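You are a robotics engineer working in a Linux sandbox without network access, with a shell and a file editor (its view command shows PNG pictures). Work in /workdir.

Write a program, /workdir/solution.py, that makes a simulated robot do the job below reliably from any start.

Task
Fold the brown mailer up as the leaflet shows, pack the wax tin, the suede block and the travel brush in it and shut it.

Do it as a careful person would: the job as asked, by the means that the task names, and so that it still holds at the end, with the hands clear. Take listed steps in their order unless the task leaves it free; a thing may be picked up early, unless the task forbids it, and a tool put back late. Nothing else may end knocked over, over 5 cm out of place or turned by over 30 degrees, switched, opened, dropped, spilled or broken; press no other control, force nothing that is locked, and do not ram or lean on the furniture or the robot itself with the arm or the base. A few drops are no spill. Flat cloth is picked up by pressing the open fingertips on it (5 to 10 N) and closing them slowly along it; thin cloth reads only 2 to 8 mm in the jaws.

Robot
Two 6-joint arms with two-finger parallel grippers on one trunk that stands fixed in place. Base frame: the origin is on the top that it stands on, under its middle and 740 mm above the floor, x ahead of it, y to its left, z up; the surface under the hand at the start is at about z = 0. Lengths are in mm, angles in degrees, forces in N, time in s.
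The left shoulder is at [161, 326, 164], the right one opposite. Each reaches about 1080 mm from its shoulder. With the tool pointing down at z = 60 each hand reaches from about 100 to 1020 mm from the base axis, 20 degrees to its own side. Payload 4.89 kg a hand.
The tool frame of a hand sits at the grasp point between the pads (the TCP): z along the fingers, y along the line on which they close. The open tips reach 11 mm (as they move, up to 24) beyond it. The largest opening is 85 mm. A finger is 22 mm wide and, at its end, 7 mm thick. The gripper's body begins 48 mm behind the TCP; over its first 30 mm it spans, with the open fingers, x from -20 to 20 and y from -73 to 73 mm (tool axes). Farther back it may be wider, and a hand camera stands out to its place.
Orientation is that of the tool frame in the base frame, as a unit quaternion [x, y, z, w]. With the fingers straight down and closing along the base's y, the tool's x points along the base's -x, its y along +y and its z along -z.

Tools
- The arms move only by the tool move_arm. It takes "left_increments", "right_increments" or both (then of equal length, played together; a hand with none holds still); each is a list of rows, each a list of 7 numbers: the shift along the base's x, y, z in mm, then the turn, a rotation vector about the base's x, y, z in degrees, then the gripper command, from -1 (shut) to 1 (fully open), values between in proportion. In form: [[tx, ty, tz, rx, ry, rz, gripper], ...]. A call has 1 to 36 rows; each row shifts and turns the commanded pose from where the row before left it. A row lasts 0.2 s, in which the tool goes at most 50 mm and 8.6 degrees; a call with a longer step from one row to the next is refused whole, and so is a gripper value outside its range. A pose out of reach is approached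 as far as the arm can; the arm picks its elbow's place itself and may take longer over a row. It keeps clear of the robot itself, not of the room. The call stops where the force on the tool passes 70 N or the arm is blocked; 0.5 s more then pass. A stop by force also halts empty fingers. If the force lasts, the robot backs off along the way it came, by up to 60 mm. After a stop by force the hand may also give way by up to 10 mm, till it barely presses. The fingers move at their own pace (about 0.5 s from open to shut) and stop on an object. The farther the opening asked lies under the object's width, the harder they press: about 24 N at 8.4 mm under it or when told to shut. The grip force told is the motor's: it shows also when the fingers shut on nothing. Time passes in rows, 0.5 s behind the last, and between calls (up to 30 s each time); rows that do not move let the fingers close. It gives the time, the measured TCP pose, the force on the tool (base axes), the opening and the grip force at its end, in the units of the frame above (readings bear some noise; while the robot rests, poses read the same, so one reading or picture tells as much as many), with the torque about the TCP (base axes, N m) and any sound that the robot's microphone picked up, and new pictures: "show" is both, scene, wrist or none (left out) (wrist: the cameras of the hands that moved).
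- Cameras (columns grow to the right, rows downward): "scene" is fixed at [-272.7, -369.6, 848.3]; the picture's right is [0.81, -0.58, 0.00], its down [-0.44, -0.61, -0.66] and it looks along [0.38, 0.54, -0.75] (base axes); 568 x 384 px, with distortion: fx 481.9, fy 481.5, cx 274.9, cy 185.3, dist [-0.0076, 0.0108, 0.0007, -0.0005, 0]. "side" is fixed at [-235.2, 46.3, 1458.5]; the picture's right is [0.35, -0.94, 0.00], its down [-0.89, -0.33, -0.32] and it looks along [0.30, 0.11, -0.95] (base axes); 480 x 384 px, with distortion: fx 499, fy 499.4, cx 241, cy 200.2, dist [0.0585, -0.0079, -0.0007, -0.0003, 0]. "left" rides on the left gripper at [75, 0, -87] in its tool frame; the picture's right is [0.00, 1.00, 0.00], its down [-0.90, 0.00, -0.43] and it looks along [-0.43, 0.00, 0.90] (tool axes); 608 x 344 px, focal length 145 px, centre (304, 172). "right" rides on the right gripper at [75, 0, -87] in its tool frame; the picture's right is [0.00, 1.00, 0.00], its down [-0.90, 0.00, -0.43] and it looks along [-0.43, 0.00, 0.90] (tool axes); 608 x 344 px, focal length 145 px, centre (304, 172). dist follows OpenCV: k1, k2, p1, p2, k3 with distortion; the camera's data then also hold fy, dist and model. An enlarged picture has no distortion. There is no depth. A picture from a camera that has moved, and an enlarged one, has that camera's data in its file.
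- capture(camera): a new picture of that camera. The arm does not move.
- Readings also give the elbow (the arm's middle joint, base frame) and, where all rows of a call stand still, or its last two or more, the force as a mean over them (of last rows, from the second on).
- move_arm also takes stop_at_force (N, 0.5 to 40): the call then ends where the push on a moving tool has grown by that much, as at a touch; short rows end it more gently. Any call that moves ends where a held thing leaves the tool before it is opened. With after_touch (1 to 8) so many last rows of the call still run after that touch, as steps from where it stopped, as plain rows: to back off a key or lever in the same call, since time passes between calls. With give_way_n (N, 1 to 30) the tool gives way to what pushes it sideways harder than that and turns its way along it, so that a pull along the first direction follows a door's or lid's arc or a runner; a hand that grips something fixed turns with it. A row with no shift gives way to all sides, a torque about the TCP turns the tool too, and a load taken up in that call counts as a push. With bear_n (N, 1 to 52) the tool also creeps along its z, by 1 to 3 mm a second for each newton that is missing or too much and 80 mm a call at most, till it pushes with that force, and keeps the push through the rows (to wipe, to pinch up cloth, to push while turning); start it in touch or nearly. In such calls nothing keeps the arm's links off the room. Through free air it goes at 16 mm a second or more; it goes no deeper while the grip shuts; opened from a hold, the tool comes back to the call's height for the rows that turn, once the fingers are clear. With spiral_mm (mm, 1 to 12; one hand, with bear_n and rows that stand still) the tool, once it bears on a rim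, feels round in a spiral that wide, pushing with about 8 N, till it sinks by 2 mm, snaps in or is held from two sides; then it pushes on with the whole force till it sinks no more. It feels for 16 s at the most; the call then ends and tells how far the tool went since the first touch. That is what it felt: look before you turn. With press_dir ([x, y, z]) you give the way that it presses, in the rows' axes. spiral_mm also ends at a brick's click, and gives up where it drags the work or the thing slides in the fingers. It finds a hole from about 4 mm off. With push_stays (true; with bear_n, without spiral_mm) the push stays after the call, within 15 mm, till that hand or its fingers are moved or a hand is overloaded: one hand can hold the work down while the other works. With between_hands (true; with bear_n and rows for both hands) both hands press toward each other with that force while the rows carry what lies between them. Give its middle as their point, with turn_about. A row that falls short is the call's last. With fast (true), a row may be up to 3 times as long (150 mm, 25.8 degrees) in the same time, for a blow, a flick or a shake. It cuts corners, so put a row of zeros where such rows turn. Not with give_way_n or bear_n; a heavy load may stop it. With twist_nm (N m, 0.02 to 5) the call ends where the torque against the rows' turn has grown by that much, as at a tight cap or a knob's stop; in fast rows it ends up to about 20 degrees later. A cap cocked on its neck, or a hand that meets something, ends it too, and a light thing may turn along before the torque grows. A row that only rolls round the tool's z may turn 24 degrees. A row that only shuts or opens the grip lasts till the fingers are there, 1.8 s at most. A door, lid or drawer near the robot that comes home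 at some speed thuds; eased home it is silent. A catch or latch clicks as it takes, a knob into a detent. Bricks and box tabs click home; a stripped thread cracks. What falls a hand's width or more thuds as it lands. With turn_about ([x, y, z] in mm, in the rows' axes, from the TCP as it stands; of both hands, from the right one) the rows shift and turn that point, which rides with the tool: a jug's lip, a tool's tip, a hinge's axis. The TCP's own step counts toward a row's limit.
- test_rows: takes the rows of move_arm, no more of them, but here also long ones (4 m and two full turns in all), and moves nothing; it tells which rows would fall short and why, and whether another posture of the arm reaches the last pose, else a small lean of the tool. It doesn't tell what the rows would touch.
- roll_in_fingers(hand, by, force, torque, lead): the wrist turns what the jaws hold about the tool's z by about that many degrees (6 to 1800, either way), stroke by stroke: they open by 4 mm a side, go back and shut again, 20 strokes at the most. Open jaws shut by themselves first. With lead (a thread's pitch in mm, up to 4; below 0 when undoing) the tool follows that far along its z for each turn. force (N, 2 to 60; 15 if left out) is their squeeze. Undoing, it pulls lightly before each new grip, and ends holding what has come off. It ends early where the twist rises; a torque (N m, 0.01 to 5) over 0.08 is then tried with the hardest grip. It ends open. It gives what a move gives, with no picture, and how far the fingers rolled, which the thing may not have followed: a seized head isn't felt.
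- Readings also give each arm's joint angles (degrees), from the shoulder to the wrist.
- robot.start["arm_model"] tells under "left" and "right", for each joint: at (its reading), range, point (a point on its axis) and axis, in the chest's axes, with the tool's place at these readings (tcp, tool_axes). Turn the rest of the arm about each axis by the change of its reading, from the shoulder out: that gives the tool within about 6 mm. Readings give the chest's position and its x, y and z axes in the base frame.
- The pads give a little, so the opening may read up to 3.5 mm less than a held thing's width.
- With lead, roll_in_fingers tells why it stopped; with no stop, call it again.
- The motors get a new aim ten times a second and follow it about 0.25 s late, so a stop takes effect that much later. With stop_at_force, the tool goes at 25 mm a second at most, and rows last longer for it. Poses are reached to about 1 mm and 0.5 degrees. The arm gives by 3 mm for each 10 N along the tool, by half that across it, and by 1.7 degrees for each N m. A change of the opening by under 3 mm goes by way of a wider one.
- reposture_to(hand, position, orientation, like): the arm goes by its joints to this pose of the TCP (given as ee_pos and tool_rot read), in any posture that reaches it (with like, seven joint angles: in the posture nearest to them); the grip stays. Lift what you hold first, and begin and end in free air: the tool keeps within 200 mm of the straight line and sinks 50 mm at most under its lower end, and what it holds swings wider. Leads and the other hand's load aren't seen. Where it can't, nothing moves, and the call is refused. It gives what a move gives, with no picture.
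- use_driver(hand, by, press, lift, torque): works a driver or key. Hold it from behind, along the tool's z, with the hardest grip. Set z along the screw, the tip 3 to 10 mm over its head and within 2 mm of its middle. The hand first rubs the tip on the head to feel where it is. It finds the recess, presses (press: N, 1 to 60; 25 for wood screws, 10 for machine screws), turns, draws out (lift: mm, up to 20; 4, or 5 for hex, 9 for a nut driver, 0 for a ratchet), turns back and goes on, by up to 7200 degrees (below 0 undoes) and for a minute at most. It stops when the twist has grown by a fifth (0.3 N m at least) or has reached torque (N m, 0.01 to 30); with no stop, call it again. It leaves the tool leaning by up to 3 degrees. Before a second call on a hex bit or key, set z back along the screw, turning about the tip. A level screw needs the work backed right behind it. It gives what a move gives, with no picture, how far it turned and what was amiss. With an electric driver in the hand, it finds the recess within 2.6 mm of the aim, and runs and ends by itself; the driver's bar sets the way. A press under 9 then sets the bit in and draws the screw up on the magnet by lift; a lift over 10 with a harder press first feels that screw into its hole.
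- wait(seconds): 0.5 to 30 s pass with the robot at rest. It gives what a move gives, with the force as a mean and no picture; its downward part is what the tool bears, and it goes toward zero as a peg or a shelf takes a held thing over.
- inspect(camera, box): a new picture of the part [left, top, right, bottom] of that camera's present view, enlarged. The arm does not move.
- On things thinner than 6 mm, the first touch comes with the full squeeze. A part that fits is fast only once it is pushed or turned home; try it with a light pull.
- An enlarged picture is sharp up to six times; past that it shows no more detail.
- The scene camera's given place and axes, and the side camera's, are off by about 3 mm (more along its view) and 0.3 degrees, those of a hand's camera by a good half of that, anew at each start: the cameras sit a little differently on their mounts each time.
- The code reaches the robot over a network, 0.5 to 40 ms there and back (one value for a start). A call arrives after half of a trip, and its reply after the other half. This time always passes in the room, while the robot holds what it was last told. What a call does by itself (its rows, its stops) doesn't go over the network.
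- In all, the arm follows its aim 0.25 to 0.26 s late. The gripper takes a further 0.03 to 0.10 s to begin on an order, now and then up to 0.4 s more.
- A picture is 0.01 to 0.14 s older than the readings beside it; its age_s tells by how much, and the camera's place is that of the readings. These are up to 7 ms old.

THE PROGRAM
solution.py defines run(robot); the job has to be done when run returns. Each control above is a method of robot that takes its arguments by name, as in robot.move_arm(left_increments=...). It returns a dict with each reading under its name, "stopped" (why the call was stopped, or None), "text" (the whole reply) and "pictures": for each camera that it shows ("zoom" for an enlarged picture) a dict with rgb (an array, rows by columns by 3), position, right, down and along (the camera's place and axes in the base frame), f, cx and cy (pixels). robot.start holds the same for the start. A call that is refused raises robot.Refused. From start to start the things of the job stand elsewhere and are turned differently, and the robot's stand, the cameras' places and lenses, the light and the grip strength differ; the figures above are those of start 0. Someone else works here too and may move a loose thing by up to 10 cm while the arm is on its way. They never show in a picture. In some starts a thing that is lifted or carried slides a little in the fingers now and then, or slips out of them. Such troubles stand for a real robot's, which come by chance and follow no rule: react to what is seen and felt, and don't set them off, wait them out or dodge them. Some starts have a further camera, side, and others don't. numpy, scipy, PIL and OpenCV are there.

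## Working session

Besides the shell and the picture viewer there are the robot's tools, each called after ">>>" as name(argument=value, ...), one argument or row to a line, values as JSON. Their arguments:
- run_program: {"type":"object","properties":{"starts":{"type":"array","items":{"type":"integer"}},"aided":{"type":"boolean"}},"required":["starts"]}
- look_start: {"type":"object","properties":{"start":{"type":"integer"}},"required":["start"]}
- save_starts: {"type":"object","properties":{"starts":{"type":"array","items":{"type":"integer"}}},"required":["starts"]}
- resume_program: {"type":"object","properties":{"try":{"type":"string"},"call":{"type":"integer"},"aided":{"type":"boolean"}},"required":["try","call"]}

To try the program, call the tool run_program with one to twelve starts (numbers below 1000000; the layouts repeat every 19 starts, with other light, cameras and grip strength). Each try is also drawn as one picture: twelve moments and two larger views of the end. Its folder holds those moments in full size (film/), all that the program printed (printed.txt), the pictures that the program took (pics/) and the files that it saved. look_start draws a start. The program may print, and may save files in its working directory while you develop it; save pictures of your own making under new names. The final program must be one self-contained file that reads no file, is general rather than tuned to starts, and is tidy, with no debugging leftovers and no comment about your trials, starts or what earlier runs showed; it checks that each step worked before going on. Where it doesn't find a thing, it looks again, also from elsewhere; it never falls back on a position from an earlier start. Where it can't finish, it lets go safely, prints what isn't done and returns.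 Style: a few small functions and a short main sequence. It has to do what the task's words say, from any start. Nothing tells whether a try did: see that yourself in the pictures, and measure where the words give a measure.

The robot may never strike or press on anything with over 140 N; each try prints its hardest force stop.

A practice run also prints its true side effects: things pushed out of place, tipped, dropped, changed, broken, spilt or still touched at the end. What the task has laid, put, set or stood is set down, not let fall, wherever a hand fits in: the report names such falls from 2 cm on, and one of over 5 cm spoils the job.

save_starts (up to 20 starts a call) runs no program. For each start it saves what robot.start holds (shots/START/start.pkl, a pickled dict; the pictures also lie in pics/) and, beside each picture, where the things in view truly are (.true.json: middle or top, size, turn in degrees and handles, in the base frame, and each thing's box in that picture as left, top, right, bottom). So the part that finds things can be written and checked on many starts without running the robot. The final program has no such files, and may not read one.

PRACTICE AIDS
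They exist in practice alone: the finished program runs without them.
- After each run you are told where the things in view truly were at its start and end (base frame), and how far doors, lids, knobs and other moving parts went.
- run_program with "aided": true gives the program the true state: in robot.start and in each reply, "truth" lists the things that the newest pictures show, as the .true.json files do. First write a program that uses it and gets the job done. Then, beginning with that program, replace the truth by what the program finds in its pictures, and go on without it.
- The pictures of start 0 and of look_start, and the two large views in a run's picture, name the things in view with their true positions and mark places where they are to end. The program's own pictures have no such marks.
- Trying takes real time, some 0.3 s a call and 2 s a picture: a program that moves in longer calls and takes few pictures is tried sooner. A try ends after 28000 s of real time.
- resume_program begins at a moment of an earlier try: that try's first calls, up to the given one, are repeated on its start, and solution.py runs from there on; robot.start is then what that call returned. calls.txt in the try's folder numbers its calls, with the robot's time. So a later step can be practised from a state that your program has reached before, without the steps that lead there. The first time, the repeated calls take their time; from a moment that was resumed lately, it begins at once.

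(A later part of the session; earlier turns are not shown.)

>>> run_program(
  starts=[131,141,149,142,162,158,159,163,165,167],
  aided=true,
)

```text
start 131: the program ran to its end; ended at 564 s after 273 calls; force stops 0; side effects: none; picture: runs/042_start131/film.png
truly, at the start (base frame, mm): brown mailer middle [170.0, -51.0, 1.0], turned -98.0 degrees; wax tin middle [170.0, -331.0, 9.0], turned -122.0 degrees; brown mailer inside top [174.0, -51.0, 2.0], turned -98.0 degrees; suede block middle [19.0, 195.0, 8.0], turned 42.0 degrees; travel brush middle [317.0, -308.0, 11.0], turned 89.0 degrees; brown mailer tuck flap middle [401.0, -85.0, 1.0], turned to -0.0 degrees (shut 90.0, open 0.0); brown mailer left lid wing middle [342.0, 25.0, 1.0], turned to 0.0 degrees (shut 90.0, open 0.0); brown mailer lid middle [326.0, -74.0, 1.0], turned to -0.0 degrees (shut 90.0, open 0.0); brown mailer left back ear middle [262.0, 41.0, 1.0], turned to 0.0 degrees (shut 90.0, open 0.0); brown mailer back wall middle [249.0, -62.0, 1.0], turned to -0.0 degrees (shut 90.0, open 0.0); brown mailer right lid wing middle [312.0, -173.0, 1.0], turned to 0.0 degrees (shut 90.0, open 0.0); brown mailer right back ear middle [232.0, -166.0, 1.0], turned to 0.0 degrees (shut 90.0, open 0.0); brown mailer left outer wall middle [187.0, 65.0, 1.0], turned to -0.0 degrees (shut 90.0, open 0.0); brown mailer left wall top middle [192.0, 98.0, 1.0], turned to -0.0 degrees (shut 90.0, open 0.0); brown mailer left inner wall middle [197.0, 130.0, 1.0], turned to -0.0 degrees (shut 90.0, open 0.0); brown mailer right outer wall middle [153.0, -167.0, 1.0], turned to -0.0 degrees (shut 90.0, open 0.0)
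truly, at the end (base frame, mm): brown mailer middle [245.0, -21.0, 1.0], turned -89.0 degrees; brown mailer inside top [249.0, -21.0, 2.0], turned -89.0 degrees; suede block middle [274.0, -38.0, 10.0], turned -89.0 degrees; travel brush middle [248.0, 10.0, 13.0], turned 1.0 degrees; brown mailer left wall top middle [243.0, 63.0, 63.0], turned to 84.8 degrees (shut 90.0, open 0.0); brown mailer right wall top middle [246.0, -105.0, 63.0], turned to 84.7 degrees (shut 90.0, open 0.0); brown mailer left back ear middle [271.0, 63.0, 30.0], turned to 89.4 degrees (shut 90.0, open 0.0); brown mailer left lid wing middle [245.0, 56.0, 38.0], turned to 92.2 degrees (shut 90.0, open 0.0); brown mailer right lid wing middle [247.0, -98.0, 38.0], turned to 92.1 degrees (shut 90.0, open 0.0); brown mailer left outer wall middle [243.0, 65.0, 32.0], turned to 89.6 degrees (shut 90.0, open 0.0); brown mailer left inner wall middle [243.0, 60.0, 33.0], turned to 94.5 degrees (shut 90.0, open 0.0); brown mailer right outer wall middle [246.0, -107.0, 32.0], turned to 89.6 degrees (shut 90.0, open 0.0); brown mailer right inner wall middle [246.0, -102.0, 33.0], turned to 94.6 degrees (shut 90.0, open 0.0); brown mailer left front ear middle [215.0, 62.0, 31.0], turned to 89.4 degrees (shut 90.0, open 0.0); brown mailer right front ear middle [218.0, -105.0, 31.0], turned to 89.4 degrees (shut 90.0, open 0.0); brown mailer lid middle [245.0, -21.0, 61.0], turned to 92.0 degrees (shut 90.0, open 0.0)
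truly, parts that move: brown mailer tuck flap turns from 90 (shut) to 0 (open) degrees: -0 at the start, -0 to 109.4 on the way, 87.4 at the end; brown mailer left lid wing turns from 90 (shut) to 0 (open) degrees: 0 at the start, 0 to 172 on the way, 92.2 at the end; brown mailer lid turns from 90 (shut) to 0 (open) degrees: -0 at the start, -77.7 to 92.1 on the way, 92 at the end; brown mailer left back ear turns from 90 (shut) to 0 (open) degrees: 0 at the start, -28.5 to 147.4 on the way, 89.4 at the end; brown mailer back wall turns from 90 (shut) to 0 (open) degrees: -0 at the start, -0.1 to 150.6 on the way, 90.3 at the end; brown mailer right lid wing turns from 90 (shut) to 0 (open) degrees: 0 at the start, 0 to 172 on the way, 92.1 at the end; brown mailer right back ear turns from 90 (shut) to 0 (open) degrees: 0 at the start, -28.5 to 146.4 on the way, 89.4 at the end; brown mailer left outer wall turns from 90 (shut) to 0 (open) degrees: -0 at the start, -0 to 90.4 on the way, 89.6 at the end
The mailer is folded, packed and shut.

start 141: the program ran to its end; ended at 433 s after 235 calls; force stops 0; side effects: none; picture: runs/042_start141/film.png
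truly, at the start (base frame, mm): brown mailer middle [98.0, -184.0, 1.0], turned -65.0 degrees; wax tin middle [195.0, -340.0, 11.0], turned -7.0 degrees; brown mailer inside top [101.0, -182.0, 2.0], turned -65.0 degrees; suede block middle [241.0, 96.0, 8.0], turned 160.0 degrees; travel brush middle [358.0, -335.0, 11.0], turned 175.0 degrees; mailer leaflet middle [521.0, 217.0, 133.0], turned -77.0 degrees; brown mailer tuck flap middle [310.0, -87.0, 1.0], turned to -0.0 degrees (shut 90.0, open 0.0); brown mailer lid middle [241.0, -118.0, 1.0], turned to -0.0 degrees (shut 90.0, open 0.0); brown mailer right lid wing middle [284.0, -209.0, 1.0], turned to 0.0 degrees (shut 90.0, open 0.0); brown mailer left lid wing middle [200.0, -26.0, 1.0], turned to 0.0 degrees (shut 90.0, open 0.0); brown mailer back wall middle [170.0, -151.0, 1.0], turned to 0.0 degrees (shut 90.0, open 0.0); brown mailer right back ear middle [212.0, -246.0, 1.0], turned to 0.0 degrees (shut 90.0, open 0.0); brown mailer left back ear middle [125.0, -56.0, 1.0], turned to 0.0 degrees (shut 90.0, open 0.0)
truly, at the end (base frame, mm): brown mailer middle [247.0, -17.0, 1.0], turned -83.0 degrees; wax tin middle [440.0, -240.0, 9.0], turned -127.0 degrees; brown mailer inside top [251.0, -16.0, 2.0], turned -83.0 degrees; suede block middle [321.0, 263.0, 8.0], turned 0.0 degrees; travel brush middle [358.0, -335.0, 11.0], turned 175.0 degrees; brown mailer right lid wing middle [351.0, -105.0, 97.0], turned to 0.2 degrees (shut 90.0, open 0.0); brown mailer left lid wing middle [326.0, 94.0, 97.0], turned to 0.3 degrees (shut 90.0, open 0.0); brown mailer tuck flap middle [372.0, -1.0, 160.0], turned to 38.4 degrees (shut 90.0, open 0.0); brown mailer right inner wall middle [259.0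, -112.0, 64.0], turned to 70.0 degrees (shut 90.0, open 0.0); brown mailer right wall top middle [263.0, -140.0, 52.0], turned to 40.0 degrees (shut 90.0, open 0.0); brown mailer lid middle [339.0, -5.0, 97.0], turned to -32.2 degrees (shut 90.0, open 0.0); brown mailer right back ear middle [291.0, -97.0, 34.0], turned to 86.5 degrees (shut 90.0, open 0.0); brown mailer right outer wall middle [260.0, -121.0, 25.0], turned to 51.4 degrees (shut 90.0, open 0.0); brown mailer left back ear middle [270.0, 71.0, 34.0], turned to 88.8 degrees (shut 90.0, open 0.0); brown mailer right front ear middle [229.0, -103.0, 31.0], turned to 89.4 degrees (shut 90.0, open 0.0); mailer leaflet middle [521.0, 217.0, 133.0], turned -77.0 degrees
truly, parts that move: brown mailer tuck flap turns from 90 (shut) to 0 (open) degrees: -0 at the start, -0.1 to 58.2 on the way, 38.4 at the end; brown mailer lid turns from 90 (shut) to 0 (open) degrees: -0 at the start, -68.5 to 4 on the way, -32.2 at the end; brown mailer right lid wing turns from 90 (shut) to 0 (open) degrees: 0 at the start, 0 to 0.3 on the way, 0.2 at the end; brown mailer left lid wing turns from 90 (shut) to 0 (open) degrees: 0 at the start, 0 to 0.4 on the way, 0.3 at the end; brown mailer back wall turns from 90 (shut) to 0 (open) degrees: 0 at the start, -0.1 to 145.5 on the way, 79.6 at the end; brown mailer right back ear turns from 90 (shut) to 0 (open) degrees: 0 at the start, -16.1 to 147.1 on the way, 86.5 at the end; brown mailer left back ear turns from 90 (shut) to 0 (open) degrees: 0 at the start, -16.1 to 147.2 on the way, 88.8 at the end; brown mailer right outer wall turns from 90 (shut) to 0 (open) degrees: -0 at the start, -0.3 to 90.4 on the way, 51.4 at the end
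Not finished: the right wall crease stands at 50 instead of 90 degrees, the right rim crease stands at 51 instead of 85 degrees

start 149: the program ran to its end; ended at 863 s after 430 calls; force stops 0; side effects: none; picture: runs/042_start149/film.png
truly, at the start (base frame, mm): brown mailer middle [39.0, -176.0, 1.0], turned 107.0 degrees; wax tin middle [5.0, 141.0, 9.0], turned 75.0 degrees; brown mailer inside top [35.0, -177.0, 2.0], turned 107.0 degrees; suede block middle [179.0, -364.0, 8.0], turned -18.0 degrees; travel brush middle [118.0, 247.0, 11.0], turned -10.0 degrees; brown mailer front wall middle [115.0, -153.0, 1.0], turned to 0.0 degrees (shut 90.0, open 0.0); brown mailer left front ear middle [143.0, -254.0, 1.0], turned to -0.0 degrees (shut 90.0, open 0.0)
truly, at the end (base frame, mm): brown mailer middle [223.0, -9.0, 1.0], turned -96.0 degrees; wax tin middle [204.0, -34.0, 11.0], turned -105.0 degrees; brown mailer inside top [227.0, -9.0, 2.0], turned -96.0 degrees; suede block middle [254.0, -27.0, 10.0], turned 83.0 degrees; travel brush middle [231.0, 22.0, 13.0], turned -6.0 degrees; brown mailer right wall top middle [214.0, -92.0, 63.0], turned to 83.2 degrees (shut 90.0, open 0.0); brown mailer left wall top middle [232.0, 74.0, 63.0], turned to 85.2 degrees (shut 90.0, open 0.0); brown mailer right lid wing middle [218.0, -85.0, 39.0], turned to 93.0 degrees (shut 90.0, open 0.0); brown mailer left back ear middle [260.0, 71.0, 31.0], turned to 89.4 degrees (shut 90.0, open 0.0); brown mailer right outer wall middle [214.0, -95.0, 32.0], turned to 89.6 degrees (shut 90.0, open 0.0); brown mailer left lid wing middle [234.0, 67.0, 39.0], turned to 92.9 degrees (shut 90.0, open 0.0); brown mailer right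 inner wall middle [215.0, -89.0, 33.0], turned to 96.1 degrees (shut 90.0, open 0.0); brown mailer left outer wall middle [232.0, 77.0, 32.0], turned to 89.6 degrees (shut 90.0, open 0.0); brown mailer left inner wall middle [232.0, 71.0, 33.0], turned to 94.1 degrees (shut 90.0, open 0.0); brown mailer right front ear middle [186.0, -89.0, 31.0], turned to 89.4 degrees (shut 90.0, open 0.0); brown mailer left front ear middle [204.0, 77.0, 31.0], turned to 89.4 degrees (shut 90.0, open 0.0)
truly, parts that move: brown mailer front wall turns from 90 (shut) to 0 (open) degrees: 0 at the start, 0 to 148.8 on the way, 88.8 at the end; brown mailer left front ear turns from 90 (shut) to 0 (open) degrees: -0 at the start, -26.6 to 95.6 on the way, 89.4 at the end; brown mailer right front ear turns from 90 (shut) to 0 (open) degrees: -0 at the start, -26.6 to 95.6 on the way, 89.4 at the end; brown mailer left outer wall turns from 90 (shut) to 0 (open) degrees: -0 at the start, -0.1 to 90.4 on the way, 89.6 at the end; brown mailer left wall top turns from 90 (shut) to 0 (open) degrees: -0 at the start, -0 to 88.7 on the way, 85.2 at the end; brown mailer left inner wall turns from 90 (shut) to 0 (open) degrees: -0 at the start, -0.5 to 125.7 on the way, 94.1 at the end; brown mailer right outer wall turns from 90 (shut) to 0 (open) degrees: -0 at the start, -0 to 90.4 on the way, 89.6 at the end; brown mailer right inner wall turns from 90 (shut) to 0 (open) degrees: -0 at the start, -0.1 to 125.1 on the way, 96.1 at the end
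The mailer is folded, packed and shut.

start 142: the program ran to its end; ended at 533 s after 248 calls; force stops 0; side effects: none; picture: runs/042_start142/film.png
truly, at the start (base frame, mm): brown mailer middle [154.0, -21.0, 1.0], turned -60.0 degrees; wax tin middle [171.0, -174.0, 11.0], turned 70.0 degrees; brown mailer inside top [157.0, -19.0, 2.0], turned -60.0 degrees; suede block middle [160.0, 335.0, 8.0], turned -14.0 degrees; travel brush middle [172.0, -293.0, 11.0], turned 63.0 degrees; brown mailer tuck flap middle [355.0, 97.0, 1.0], turned to -0.0 degrees (shut 90.0, open 0.0); brown mailer right lid wing middle [341.0, -27.0, 1.0], turned to 0.0 degrees (shut 90.0, open 0.0); brown mailer lid middle [290.0, 59.0, 1.0], turned to -0.0 degrees (shut 90.0, open 0.0); mailer leaflet middle [487.0, 422.0, 133.0], turned -104.0 degrees; brown mailer left lid wing middle [239.0, 146.0, 1.0], turned to 0.0 degrees (shut 90.0, open 0.0); brown mailer right back ear middle [274.0, -72.0, 1.0], turned to 0.0 degrees (shut 90.0, open 0.0); brown mailer back wall middle [222.0, 19.0, 1.0], turned to -0.0 degrees (shut 90.0, open 0.0); brown mailer left back ear middle [168.0, 109.0, 1.0], turned to 0.0 degrees (shut 90.0, open 0.0)
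truly, at the end (base frame, mm): brown mailer middle [249.0, -19.0, 1.0], turned -86.0 degrees; wax tin middle [236.0, -37.0, 11.0], turned 164.0 degrees; brown mailer inside top [253.0, -19.0, 2.0], turned -86.0 degrees; suede block middle [160.0, 335.0, 8.0], turned -14.0 degrees; travel brush middle [440.0, -239.0, 11.0], turned -90.0 degrees; brown mailer right lid wing middle [347.0, -112.0, 97.0], turned to 0.3 degrees (shut 90.0, open 0.0); brown mailer left lid wing middle [331.0, 88.0, 97.0], turned to 0.2 degrees (shut 90.0, open 0.0); brown mailer tuck flap middle [374.0, -9.0, 158.0], turned to 40.2 degrees (shut 90.0, open 0.0); brown mailer right wall top middle [256.0, -103.0, 63.0], turned to 86.4 degrees (shut 90.0, open 0.0); brown mailer right back ear middle [287.0, -100.0, 33.0], turned to 89.4 degrees (shut 90.0, open 0.0); mailer leaflet middle [487.0, 422.0, 133.0], turned -104.0 degrees; brown mailer lid middle [339.0, -12.0, 96.0], turned to -37.1 degrees (shut 90.0, open 0.0); brown mailer left wall top middle [243.0, 65.0, 63.0], turned to 86.3 degrees (shut 90.0, open 0.0); brown mailer right outer wall middle [256.0, -105.0, 32.0], turned to 89.5 degrees (shut 90.0, open 0.0); brown mailer right inner wall middle [256.0, -100.0, 33.0], turned to 93.0 degrees (shut 90.0, open 0.0); brown mailer right front ear middle [227.0, -105.0, 31.0], turned to 89.4 degrees (shut 90.0, open 0.0)
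truly, parts that move: brown mailer tuck flap turns from 90 (shut) to 0 (open) degrees: -0 at the start, -0 to 58.1 on the way, 40.2 at the end; brown mailer right lid wing turns from 90 (shut) to 0 (open) degrees: 0 at the start, 0 to 0.4 on the way, 0.3 at the end; brown mailer lid turns from 90 (shut) to 0 (open) degrees: -0 at the start, -76.3 to 4.2 on the way, -37.1 at the end; brown mailer left lid wing turns from 90 (shut) to 0 (open) degrees: 0 at the start, 0 to 0.2 on the way, 0.2 at the end; brown mailer right back ear turns from 90 (shut) to 0 (open) degrees: 0 at the start, -27.7 to 147 on the way, 89.4 at the end; brown mailer back wall turns from 90 (shut) to 0 (open) degrees: -0 at the start, -0.1 to 149.3 on the way, 82.5 at the end; brown mailer left back ear turns from 90 (shut) to 0 (open) degrees: 0 at the start, -27.7 to 149.1 on the way, 89.4 at the end; brown mailer right inner wall turns from 90 (shut) to 0 (open) degrees: 0 at the start, 0 to 125.6 on the way, 93 at the end
Not finished: the suede block could not be moved

start 162: the program ran to its end; ended at 598 s after 299 calls; force stops 0; side effects: none; picture: runs/042_start162/film.png
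truly, at the start (base frame, mm): brown mailer middle [200.0, 42.0, 1.0], turned -90.0 degrees; wax tin middle [120.0, -162.0, 9.0], turned -101.0 degrees; brown mailer inside top [204.0, 42.0, 2.0], turned -90.0 degrees; suede block middle [181.0, 374.0, 8.0], turned 127.0 degrees; travel brush middle [28.0, -180.0, 11.0], turned -127.0 degrees; mailer leaflet middle [475.0, 472.0, 133.0], turned -90.0 degrees; brown mailer tuck flap middle [433.0, 42.0, 1.0], turned to -0.0 degrees (shut 90.0, open 0.0); brown mailer right lid wing middle [358.0, -58.0, 1.0], turned to 0.0 degrees (shut 90.0, open 0.0); brown mailer lid middle [358.0, 42.0, 1.0], turned to -0.0 degrees (shut 90.0, open 0.0); brown mailer right back ear middle [277.0, -62.0, 1.0], turned to 0.0 degrees (shut 90.0, open 0.0); brown mailer back wall middle [279.0, 42.0, 1.0], turned to -0.0 degrees (shut 90.0, open 0.0); brown mailer left lid wing middle [358.0, 143.0, 1.0], turned to 0.0 degrees (shut 90.0, open 0.0)
truly, at the end (base frame, mm): brown mailer middle [247.0, -22.0, 1.0], turned -87.0 degrees; wax tin middle [236.0, -47.0, 11.0], turned 82.0 degrees; brown mailer inside top [251.0, -21.0, 2.0], turned -87.0 degrees; suede block middle [276.0, -34.0, 10.0], turned -86.0 degrees; travel brush middle [246.0, 9.0, 13.0], turned -176.0 degrees; brown mailer left wall top middle [242.0, 62.0, 63.0], turned to 85.0 degrees (shut 90.0, open 0.0); brown mailer right wall top middle [252.0, -105.0, 63.0], turned to 84.8 degrees (shut 90.0, open 0.0); brown mailer left back ear middle [269.0, 63.0, 31.0], turned to 89.4 degrees (shut 90.0, open 0.0); brown mailer right back ear middle [279.0, -103.0, 31.0], turned to 89.4 degrees (shut 90.0, open 0.0); brown mailer left lid wing middle [245.0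, 55.0, 38.0], turned to 92.3 degrees (shut 90.0, open 0.0); brown mailer right lid wing middle [254.0, -98.0, 38.0], turned to 92.4 degrees (shut 90.0, open 0.0); brown mailer left outer wall middle [241.0, 64.0, 32.0], turned to 89.6 degrees (shut 90.0, open 0.0); brown mailer left inner wall middle [242.0, 59.0, 33.0], turned to 94.3 degrees (shut 90.0, open 0.0); brown mailer right outer wall middle [252.0, -108.0, 32.0], turned to 89.6 degrees (shut 90.0, open 0.0); brown mailer right inner wall middle [251.0, -102.0, 33.0], turned to 94.5 degrees (shut 90.0, open 0.0); brown mailer left front ear middle [213.0, 60.0, 31.0], turned to 89.4 degrees (shut 90.0, open 0.0)
truly, parts that move: brown mailer tuck flap turns from 90 (shut) to 0 (open) degrees: -0 at the start, -0 to 110.2 on the way, 86 at the end; brown mailer right lid wing turns from 90 (shut) to 0 (open) degrees: 0 at the start, 0 to 172 on the way, 92.4 at the end; brown mailer lid turns from 90 (shut) to 0 (open) degrees: -0 at the start, -77.5 to 93.5 on the way, 93.4 at the end; brown mailer right back ear turns from 90 (shut) to 0 (open) degrees: 0 at the start, -27.7 to 151.9 on the way, 89.4 at the end; brown mailer back wall turns from 90 (shut) to 0 (open) degrees: -0 at the start, -0.1 to 149.7 on the way, 89.1 at the end; brown mailer left lid wing turns from 90 (shut) to 0 (open) degrees: 0 at the start, 0 to 172 on the way, 92.3 at the end; brown mailer left back ear turns from 90 (shut) to 0 (open) degrees: 0 at the start, -27.7 to 147.3 on the way, 89.4 at the end; brown mailer right inner wall turns from 90 (shut) to 0 (open) degrees: -0 at the start, -0.1 to 124.8 on the way, 94.5 at the end
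The mailer is folded, packed and shut.

start 158: the program ran to its end; ended at 613 s after 300 calls; force stops 0; side effects: none; picture: runs/042_start158/film.png
truly, at the start (base frame, mm): brown mailer middle [163.0, -5.0, 1.0], turned -83.0 degrees; wax tin middle [376.0, -194.0, 9.0], turned -117.0 degrees; brown mailer inside top [167.0, -5.0, 2.0], turned -83.0 degrees; suede block middle [61.0, 273.0, 8.0], turned -143.0 degrees; travel brush middle [38.0, -258.0, 11.0], turned -72.0 degrees; brown mailer tuck flap middle [395.0, 24.0, 1.0], turned to -0.0 degrees (shut 90.0, open 0.0); brown mailer left lid wing middle [308.0, 114.0, 1.0], turned to 0.0 degrees (shut 90.0, open 0.0); brown mailer lid middle [320.0, 14.0, 1.0], turned to -0.0 degrees (shut 90.0, open 0.0); brown mailer right lid wing middle [333.0, -86.0, 1.0], turned to 0.0 degrees (shut 90.0, open 0.0); brown mailer left back ear middle [228.0, 108.0, 1.0], turned to 0.0 degrees (shut 90.0, open 0.0); mailer leaflet middle [452.0, 511.0, 133.0], turned -88.0 degrees; brown mailer back wall middle [242.0, 4.0, 1.0], turned to -0.0 degrees (shut 90.0, open 0.0)
truly, at the end (base frame, mm): brown mailer middle [247.0, -37.0, 1.0], turned -88.0 degrees; wax tin middle [236.0, -54.0, 11.0], turned 155.0 degrees; brown mailer inside top [251.0, -37.0, 2.0], turned -88.0 degrees; suede block middle [282.0, -52.0, 10.0], turned -88.0 degrees; travel brush middle [251.0, -9.0, 13.0], turned -176.0 degrees; brown mailer right wall top middle [250.0, -120.0, 63.0], turned to 84.8 degrees (shut 90.0, open 0.0); brown mailer left wall top middle [244.0, 47.0, 63.0], turned to 84.4 degrees (shut 90.0, open 0.0); brown mailer right back ear middle [278.0, -119.0, 31.0], turned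 to 89.4 degrees (shut 90.0, open 0.0); brown mailer right lid wing middle [251.0, -112.0, 42.0], turned to 94.4 degrees (shut 90.0, open 0.0); brown mailer left lid wing middle [245.0, 40.0, 42.0], turned to 92.4 degrees (shut 90.0, open 0.0); brown mailer left back ear middle [272.0, 48.0, 31.0], turned to 89.4 degrees (shut 90.0, open 0.0); brown mailer right outer wall middle [250.0, -123.0, 32.0], turned to 89.6 degrees (shut 90.0, open 0.0); brown mailer left outer wall middle [244.0, 49.0, 32.0], turned to 89.6 degrees (shut 90.0, open 0.0); brown mailer right inner wall middle [250.0, -118.0, 33.0], turned to 94.5 degrees (shut 90.0, open 0.0); brown mailer left inner wall middle [244.0, 44.0, 33.0], turned to 94.9 degrees (shut 90.0, open 0.0); brown mailer left front ear middle [215.0, 46.0, 31.0], turned to 89.4 degrees (shut 90.0, open 0.0)
truly, parts that move: brown mailer tuck flap turns from 90 (shut) to 0 (open) degrees: -0 at the start, -0 to 110.6 on the way, 90.3 at the end; brown mailer left lid wing turns from 90 (shut) to 0 (open) degrees: 0 at the start, 0 to 172 on the way, 92.4 at the end; brown mailer lid turns from 90 (shut) to 0 (open) degrees: -0 at the start, -73.6 to 88.7 on the way, 88.7 at the end; brown mailer right lid wing turns from 90 (shut) to 0 (open) degrees: 0 at the start, 0 to 172 on the way, 94.4 at the end; brown mailer left back ear turns from 90 (shut) to 0 (open) degrees: 0 at the start, -26.2 to 149.3 on the way, 89.4 at the end; brown mailer back wall turns from 90 (shut) to 0 (open) degrees: -0 at the start, -0.1 to 148.7 on the way, 88.8 at the end; brown mailer right back ear turns from 90 (shut) to 0 (open) degrees: 0 at the start, -26.2 to 147.5 on the way, 89.4 at the end; brown mailer right wall top turns from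 90 (shut) to 0 (open) degrees: -0 at the start, -0 to 88.1 on the way, 84.8 at the end
The mailer is folded, packed and shut.

start 159: the program ran to its end; ended at 639 s after 298 calls; force stops 0; side effects: none; picture: runs/042_start159/film.png
truly, at the start (base frame, mm): brown mailer middle [145.0, 49.0, 1.0], turned -99.0 degrees; wax tin middle [158.0, -215.0, 9.0], turned 175.0 degrees; brown mailer inside top [149.0, 48.0, 2.0], turned -99.0 degrees; suede block middle [83.0, 279.0, 8.0], turned 0.0 degrees; travel brush middle [4.0, -167.0, 11.0], turned 9.0 degrees; mailer leaflet middle [500.0, 378.0, 133.0], turned -103.0 degrees; brown mailer left lid wing middle [318.0, 123.0, 1.0], turned to 0.0 degrees (shut 90.0, open 0.0); brown mailer tuck flap middle [375.0, 12.0, 1.0], turned to -0.0 degrees (shut 90.0, open 0.0); brown mailer left back ear middle [239.0, 140.0, 1.0], turned to 0.0 degrees (shut 90.0, open 0.0); brown mailer lid middle [301.0, 24.0, 1.0], turned to -0.0 degrees (shut 90.0, open 0.0)
truly, at the end (base frame, mm): brown mailer middle [254.0, -23.0, 1.0], turned -90.0 degrees; wax tin middle [241.0, -48.0, 11.0], turned -95.0 degrees; brown mailer inside top [258.0, -23.0, 2.0], turned -90.0 degrees; suede block middle [288.0, -37.0, 10.0], turned -89.0 degrees; travel brush middle [257.0, 8.0, 13.0], turned 1.0 degrees; brown mailer right wall top middle [254.0, -107.0, 63.0], turned to 84.3 degrees (shut 90.0, open 0.0); brown mailer left wall top middle [253.0, 61.0, 63.0], turned to 83.8 degrees (shut 90.0, open 0.0); brown mailer right back ear middle [282.0, -106.0, 30.0], turned to 89.4 degrees (shut 90.0, open 0.0); brown mailer right lid wing middle [256.0, -99.0, 38.0], turned to 92.7 degrees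 (shut 90.0, open 0.0); brown mailer right outer wall middle [254.0, -109.0, 32.0], turned to 89.6 degrees (shut 90.0, open 0.0); brown mailer right inner wall middle [254.0, -104.0, 33.0], turned to 95.1 degrees (shut 90.0, open 0.0); brown mailer left back ear middle [280.0, 61.0, 30.0], turned to 89.4 degrees (shut 90.0, open 0.0); brown mailer left lid wing middle [254.0, 54.0, 38.0], turned to 92.4 degrees (shut 90.0, open 0.0); brown mailer left outer wall middle [253.0, 63.0, 32.0], turned to 89.6 degrees (shut 90.0, open 0.0); brown mailer left inner wall middle [253.0, 58.0, 33.0], turned to 95.5 degrees (shut 90.0, open 0.0); brown mailer right front ear middle [226.0, -107.0, 31.0], turned to 89.4 degrees (shut 90.0, open 0.0)
truly, parts that move: brown mailer left lid wing turns from 90 (shut) to 0 (open) degrees: 0 at the start, 0 to 172 on the way, 92.4 at the end; brown mailer tuck flap turns from 90 (shut) to 0 (open) degrees: -0 at the start, -0 to 106.6 on the way, 87.6 at the end; brown mailer left back ear turns from 90 (shut) to 0 (open) degrees: 0 at the start, -27.3 to 148.6 on the way, 89.4 at the end; brown mailer lid turns from 90 (shut) to 0 (open) degrees: -0 at the start, -75.1 to 92 on the way, 91.9 at the end; brown mailer right lid wing turns from 90 (shut) to 0 (open) degrees: 0 at the start, 0 to 172 on the way, 92.7 at the end; brown mailer left outer wall turns from 90 (shut) to 0 (open) degrees: -0 at the start, -0 to 90.4 on the way, 89.6 at the end; brown mailer right back ear turns from 90 (shut) to 0 (open) degrees: 0 at the start, -27.3 to 149.6 on the way, 89.4 at the end; brown mailer left wall top turns from 90 (shut) to 0 (open) degrees: -0 at the start, -0 to 88.1 on the way, 83.8 at the end
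The mailer is folded, packed and shut.

start 163: the program ran to its end; ended at 506 s after 314 calls; force stops 1, the hardest at 70 N; side effects: none; picture: runs/042_start163/film.png
truly, at the start (base frame, mm): brown mailer middle [222.0, -91.0, 1.0], turned 87.0 degrees; wax tin middle [122.0, 287.0, 9.0], turned 106.0 degrees; brown mailer inside top [218.0, -90.0, 2.0], turned 87.0 degrees; suede block middle [248.0, -439.0, 8.0], turned 70.0 degrees; travel brush middle [22.0, 124.0, 11.0], turned 173.0 degrees; brown mailer left front ear middle [295.0, -199.0, 1.0], turned to -0.0 degrees (shut 90.0, open 0.0); brown mailer left inner wall middle [213.0, -273.0, 1.0], turned to -0.0 degrees (shut 90.0, open 0.0); brown mailer right front ear middle [305.0, 10.0, 1.0], turned to -0.0 degrees (shut 90.0, open 0.0); brown mailer left wall top middle [215.0, -241.0, 1.0], turned to -0.0 degrees (shut 90.0, open 0.0); brown mailer left outer wall middle [216.0, -207.0, 1.0], turned to -0.0 degrees (shut 90.0, open 0.0); brown mailer front wall middle [301.0, -94.0, 1.0], turned to -0.0 degrees (shut 90.0, open 0.0); brown mailer right inner wall middle [231.0, 92.0, 1.0], turned to -0.0 degrees (shut 90.0, open 0.0); brown mailer right wall top middle [230.0, 60.0, 1.0], turned to -0.0 degrees (shut 90.0, open 0.0); brown mailer right outer wall middle [228.0, 26.0, 1.0], turned to -0.0 degrees (shut 90.0, open 0.0)
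truly, at the end (base frame, mm): brown mailer middle [245.0, -9.0, 1.0], turned -87.0 degrees; wax tin middle [122.0, 287.0, 9.0], turned 106.0 degrees; brown mailer inside top [249.0, -9.0, 2.0], turned -87.0 degrees; suede block middle [248.0, -439.0, 8.0], turned 70.0 degrees; travel brush middle [240.0, 340.0, 11.0], turned -45.0 degrees; brown mailer right lid wing middle [345.0, -104.0, 95.0], turned to 0.9 degrees (shut 90.0, open 0.0); brown mailer left lid wing middle [335.0, 96.0, 95.0], turned to 0.3 degrees (shut 90.0, open 0.0); brown mailer tuck flap middle [377.0, -2.0, 155.0], turned to 38.8 degrees (shut 90.0, open 0.0); brown mailer lid middle [340.0, -4.0, 95.0], turned to -34.1 degrees (shut 90.0, open 0.0); brown mailer right back ear middle [307.0, -110.0, 29.0], turned to -6.9 degrees (shut 90.0, open 0.0); brown mailer right inner wall middle [253.0, -172.0, 29.0], turned to 64.7 degrees (shut 90.0, open 0.0); brown mailer left back ear middle [274.0, 77.0, 34.0], turned to 89.2 degrees (shut 90.0, open 0.0); brown mailer right front ear middle [199.0, -114.0, 31.0], turned to 21.8 degrees (shut 90.0, open 0.0); brown mailer right wall top middle [252.0, -159.0, 1.0], turned to 3.6 degrees (shut 90.0, open 0.0); brown mailer right outer wall middle [250.0, -126.0, 1.0], turned to -0.0 degrees (shut 90.0, open 0.0); brown mailer left front ear middle [202.0, 71.0, 36.0], turned to 93.9 degrees (shut 90.0, open 0.0)
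truly, parts that move: brown mailer left front ear turns from 90 (shut) to 0 (open) degrees: -0 at the start, -26.7 to 94.1 on the way, 93.9 at the end; brown mailer left inner wall turns from 90 (shut) to 0 (open) degrees: -0 at the start, -0 to 0.1 on the way, 0.1 at the end; brown mailer right front ear turns from 90 (shut) to 0 (open) degrees: -0 at the start, -26.7 to 32.1 on the way, 21.8 at the end; brown mailer left wall top turns from 90 (shut) to 0 (open) degrees: -0 at the start, -0 to 0.1 on the way, 0.1 at the end; brown mailer left outer wall turns from 90 (shut) to 0 (open) degrees: -0 at the start, -0.1 to 0.4 on the way, 0 at the end; brown mailer front wall turns from 90 (shut) to 0 (open) degrees: -0 at the start, -0 to 148.9 on the way, 70.3 at the end; brown mailer right inner wall turns from 90 (shut) to 0 (open) degrees: -0 at the start, -0 to 67.1 on the way, 64.7 at the end; brown mailer right wall top turns from 90 (shut) to 0 (open) degrees: -0 at the start, -0 to 13.8 on the way, 3.6 at the end
Not finished: the right wall crease stands at -4 instead of 90 degrees, the right rim crease stands at 60 instead of 85 degrees, the right inner crease stands at 10 instead of 94 degrees

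start 165: the program ran to its end; ended at 626 s after 297 calls; force stops 0; side effects: none; picture: runs/042_start165/film.png
truly, at the start (base frame, mm): brown mailer middle [153.0, -58.0, 1.0], turned -120.0 degrees; wax tin middle [310.0, -226.0, 11.0], turned 14.0 degrees; brown mailer inside top [156.0, -60.0, 2.0], turned -120.0 degrees; suede block middle [115.0, 152.0, 8.0], turned -87.0 degrees; travel brush middle [112.0, -213.0, 13.0], turned 33.0 degrees; brown mailer left lid wing middle [340.0, -51.0, 1.0], turned to 0.0 degrees (shut 90.0, open 0.0); brown mailer right lid wing middle [239.0, -225.0, 1.0], turned to 0.0 degrees (shut 90.0, open 0.0); brown mailer tuck flap middle [354.0, -176.0, 1.0], turned to -0.0 degrees (shut 90.0, open 0.0); brown mailer left back ear middle [273.0, -7.0, 1.0], turned to 0.0 degrees (shut 90.0, open 0.0)
truly, at the end (base frame, mm): brown mailer middle [249.0, -9.0, 1.0], turned -90.0 degrees; wax tin middle [238.0, -36.0, 11.0], turned -72.0 degrees; brown mailer inside top [253.0, -9.0, 2.0], turned -90.0 degrees; suede block middle [282.0, -23.0, 10.0], turned 90.0 degrees; travel brush middle [254.0, 23.0, 13.0], turned 179.0 degrees; brown mailer left wall top middle [249.0, 75.0, 63.0], turned to 88.4 degrees (shut 90.0, open 0.0); brown mailer right wall top middle [248.0, -93.0, 63.0], turned to 86.0 degrees (shut 90.0, open 0.0); brown mailer left back ear middle [275.0, 75.0, 30.0], turned to 89.4 degrees (shut 90.0, open 0.0); brown mailer right back ear middle [275.0, -92.0, 30.0], turned to 89.4 degrees (shut 90.0, open 0.0); brown mailer left lid wing middle [249.0, 68.0, 38.0], turned to 92.5 degrees (shut 90.0, open 0.0); brown mailer right lid wing middle [249.0, -85.0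, 38.0], turned to 92.7 degrees (shut 90.0, open 0.0); brown mailer left outer wall middle [249.0, 77.0, 32.0], turned to 89.6 degrees (shut 90.0, open 0.0); brown mailer left inner wall middle [249.0, 72.0, 33.0], turned to 90.9 degrees (shut 90.0, open 0.0); brown mailer right outer wall middle [248.0, -95.0, 32.0], turned to 89.6 degrees (shut 90.0, open 0.0); brown mailer right inner wall middle [248.0, -90.0, 33.0], turned to 93.3 degrees (shut 90.0, open 0.0); brown mailer left front ear middle [220.0, 75.0, 31.0], turned to 89.4 degrees (shut 90.0, open 0.0)
truly, parts that move: brown mailer left lid wing turns from 90 (shut) to 0 (open) degrees: 0 at the start, 0 to 172 on the way, 92.5 at the end; brown mailer right lid wing turns from 90 (shut) to 0 (open) degrees: 0 at the start, 0 to 172 on the way, 92.7 at the end; brown mailer tuck flap turns from 90 (shut) to 0 (open) degrees: -0 at the start, -0 to 108 on the way, 88.4 at the end; brown mailer left back ear turns from 90 (shut) to 0 (open) degrees: 0 at the start, -27.7 to 148.1 on the way, 89.4 at the end; brown mailer lid turns from 90 (shut) to 0 (open) degrees: -0 at the start, -77.2 to 91.3 on the way, 91.2 at the end; brown mailer left inner wall turns from 90 (shut) to 0 (open) degrees: -0 at the start, -0 to 125.1 on the way, 90.9 at the end; brown mailer back wall turns from 90 (shut) to 0 (open) degrees: -0 at the start, -0.1 to 150.1 on the way, 91.2 at the end; brown mailer left wall top turns from 90 (shut) to 0 (open) degrees: -0 at the start, -0 to 90.5 on the way, 88.4 at the end
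The mailer is folded, packed and shut.

start 167: the program ran to its end; ended at 816 s after 398 calls; force stops 1, the hardest at 70 N; side effects: none; picture: runs/042_start167/film.png
truly, at the start (base frame, mm): brown mailer middle [102.0, -136.0, 1.0], turned 89.0 degrees; wax tin middle [225.0, 109.0, 9.0], turned -31.0 degrees; brown mailer inside top [98.0, -136.0, 2.0], turned 89.0 degrees; suede block middle [264.0, -401.0, 8.0], turned -141.0 degrees; travel brush middle [34.0, 151.0, 11.0], turned -175.0 degrees; brown mailer front wall middle [181.0, -137.0, 1.0], turned to 0.0 degrees (shut 90.0, open 0.0); brown mailer right front ear middle [181.0, -32.0, 1.0], turned to -0.0 degrees (shut 90.0, open 0.0)
truly, at the end (base frame, mm): brown mailer middle [252.0, -19.0, 1.0], turned -89.0 degrees; wax tin middle [239.0, -47.0, 11.0], turned 149.0 degrees; brown mailer inside top [256.0, -19.0, 2.0], turned -89.0 degrees; suede block middle [280.0, -33.0, 10.0], turned -90.0 degrees; travel brush middle [254.0, 11.0, 13.0], turned 1.0 degrees; brown mailer left wall top middle [251.0, 65.0, 63.0], turned to 85.6 degrees (shut 90.0, open 0.0); brown mailer right wall top middle [253.0, -102.0, 63.0], turned to 84.6 degrees (shut 90.0, open 0.0); brown mailer left back ear middle [279.0, 65.0, 31.0], turned to 89.4 degrees (shut 90.0, open 0.0); brown mailer right back ear middle [281.0, -102.0, 31.0], turned to 89.4 degrees (shut 90.0, open 0.0); brown mailer left lid wing middle [255.0, 58.0, 38.0], turned to 92.8 degrees (shut 90.0, open 0.0); brown mailer right lid wing middle [256.0, -95.0, 38.0], turned to 92.4 degrees (shut 90.0, open 0.0); brown mailer left outer wall middle [251.0, 67.0, 32.0], turned to 89.5 degrees (shut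 90.0, open 0.0); brown mailer left inner wall middle [251.0, 62.0, 33.0], turned to 93.7 degrees (shut 90.0, open 0.0); brown mailer right outer wall middle [253.0, -105.0, 32.0], turned to 89.6 degrees (shut 90.0, open 0.0); brown mailer right inner wall middle [253.0, -99.0, 33.0], turned to 94.7 degrees (shut 90.0, open 0.0); brown mailer left front ear middle [222.0, 65.0, 31.0], turned to 89.4 degrees (shut 90.0, open 0.0)
truly, parts that move: brown mailer front wall turns from 90 (shut) to 0 (open) degrees: 0 at the start, 0 to 147.5 on the way, 86.5 at the end; brown mailer right front ear turns from 90 (shut) to 0 (open) degrees: -0 at the start, -22.9 to 96.3 on the way, 89.4 at the end; brown mailer left front ear turns from 90 (shut) to 0 (open) degrees: -0 at the start, -22.9 to 92.1 on the way, 89.4 at the end; brown mailer right inner wall turns from 90 (shut) to 0 (open) degrees: -0 at the start, -0.2 to 125.1 on the way, 94.7 at the end; brown mailer left outer wall turns from 90 (shut) to 0 (open) degrees: -0 at the start, -0 to 90.4 on the way, 89.5 at the end; brown mailer right outer wall turns from 90 (shut) to 0 (open) degrees: -0 at the start, -0 to 90.4 on the way, 89.6 at the end; brown mailer right wall top turns from 90 (shut) to 0 (open) degrees: -0 at the start, -0.1 to 88.5 on the way, 84.6 at the end; brown mailer left wall top turns from 90 (shut) to 0 (open) degrees: -0 at the start, -0 to 88 on the way, 85.6 at the end
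The mailer is folded, packed and shut.
```

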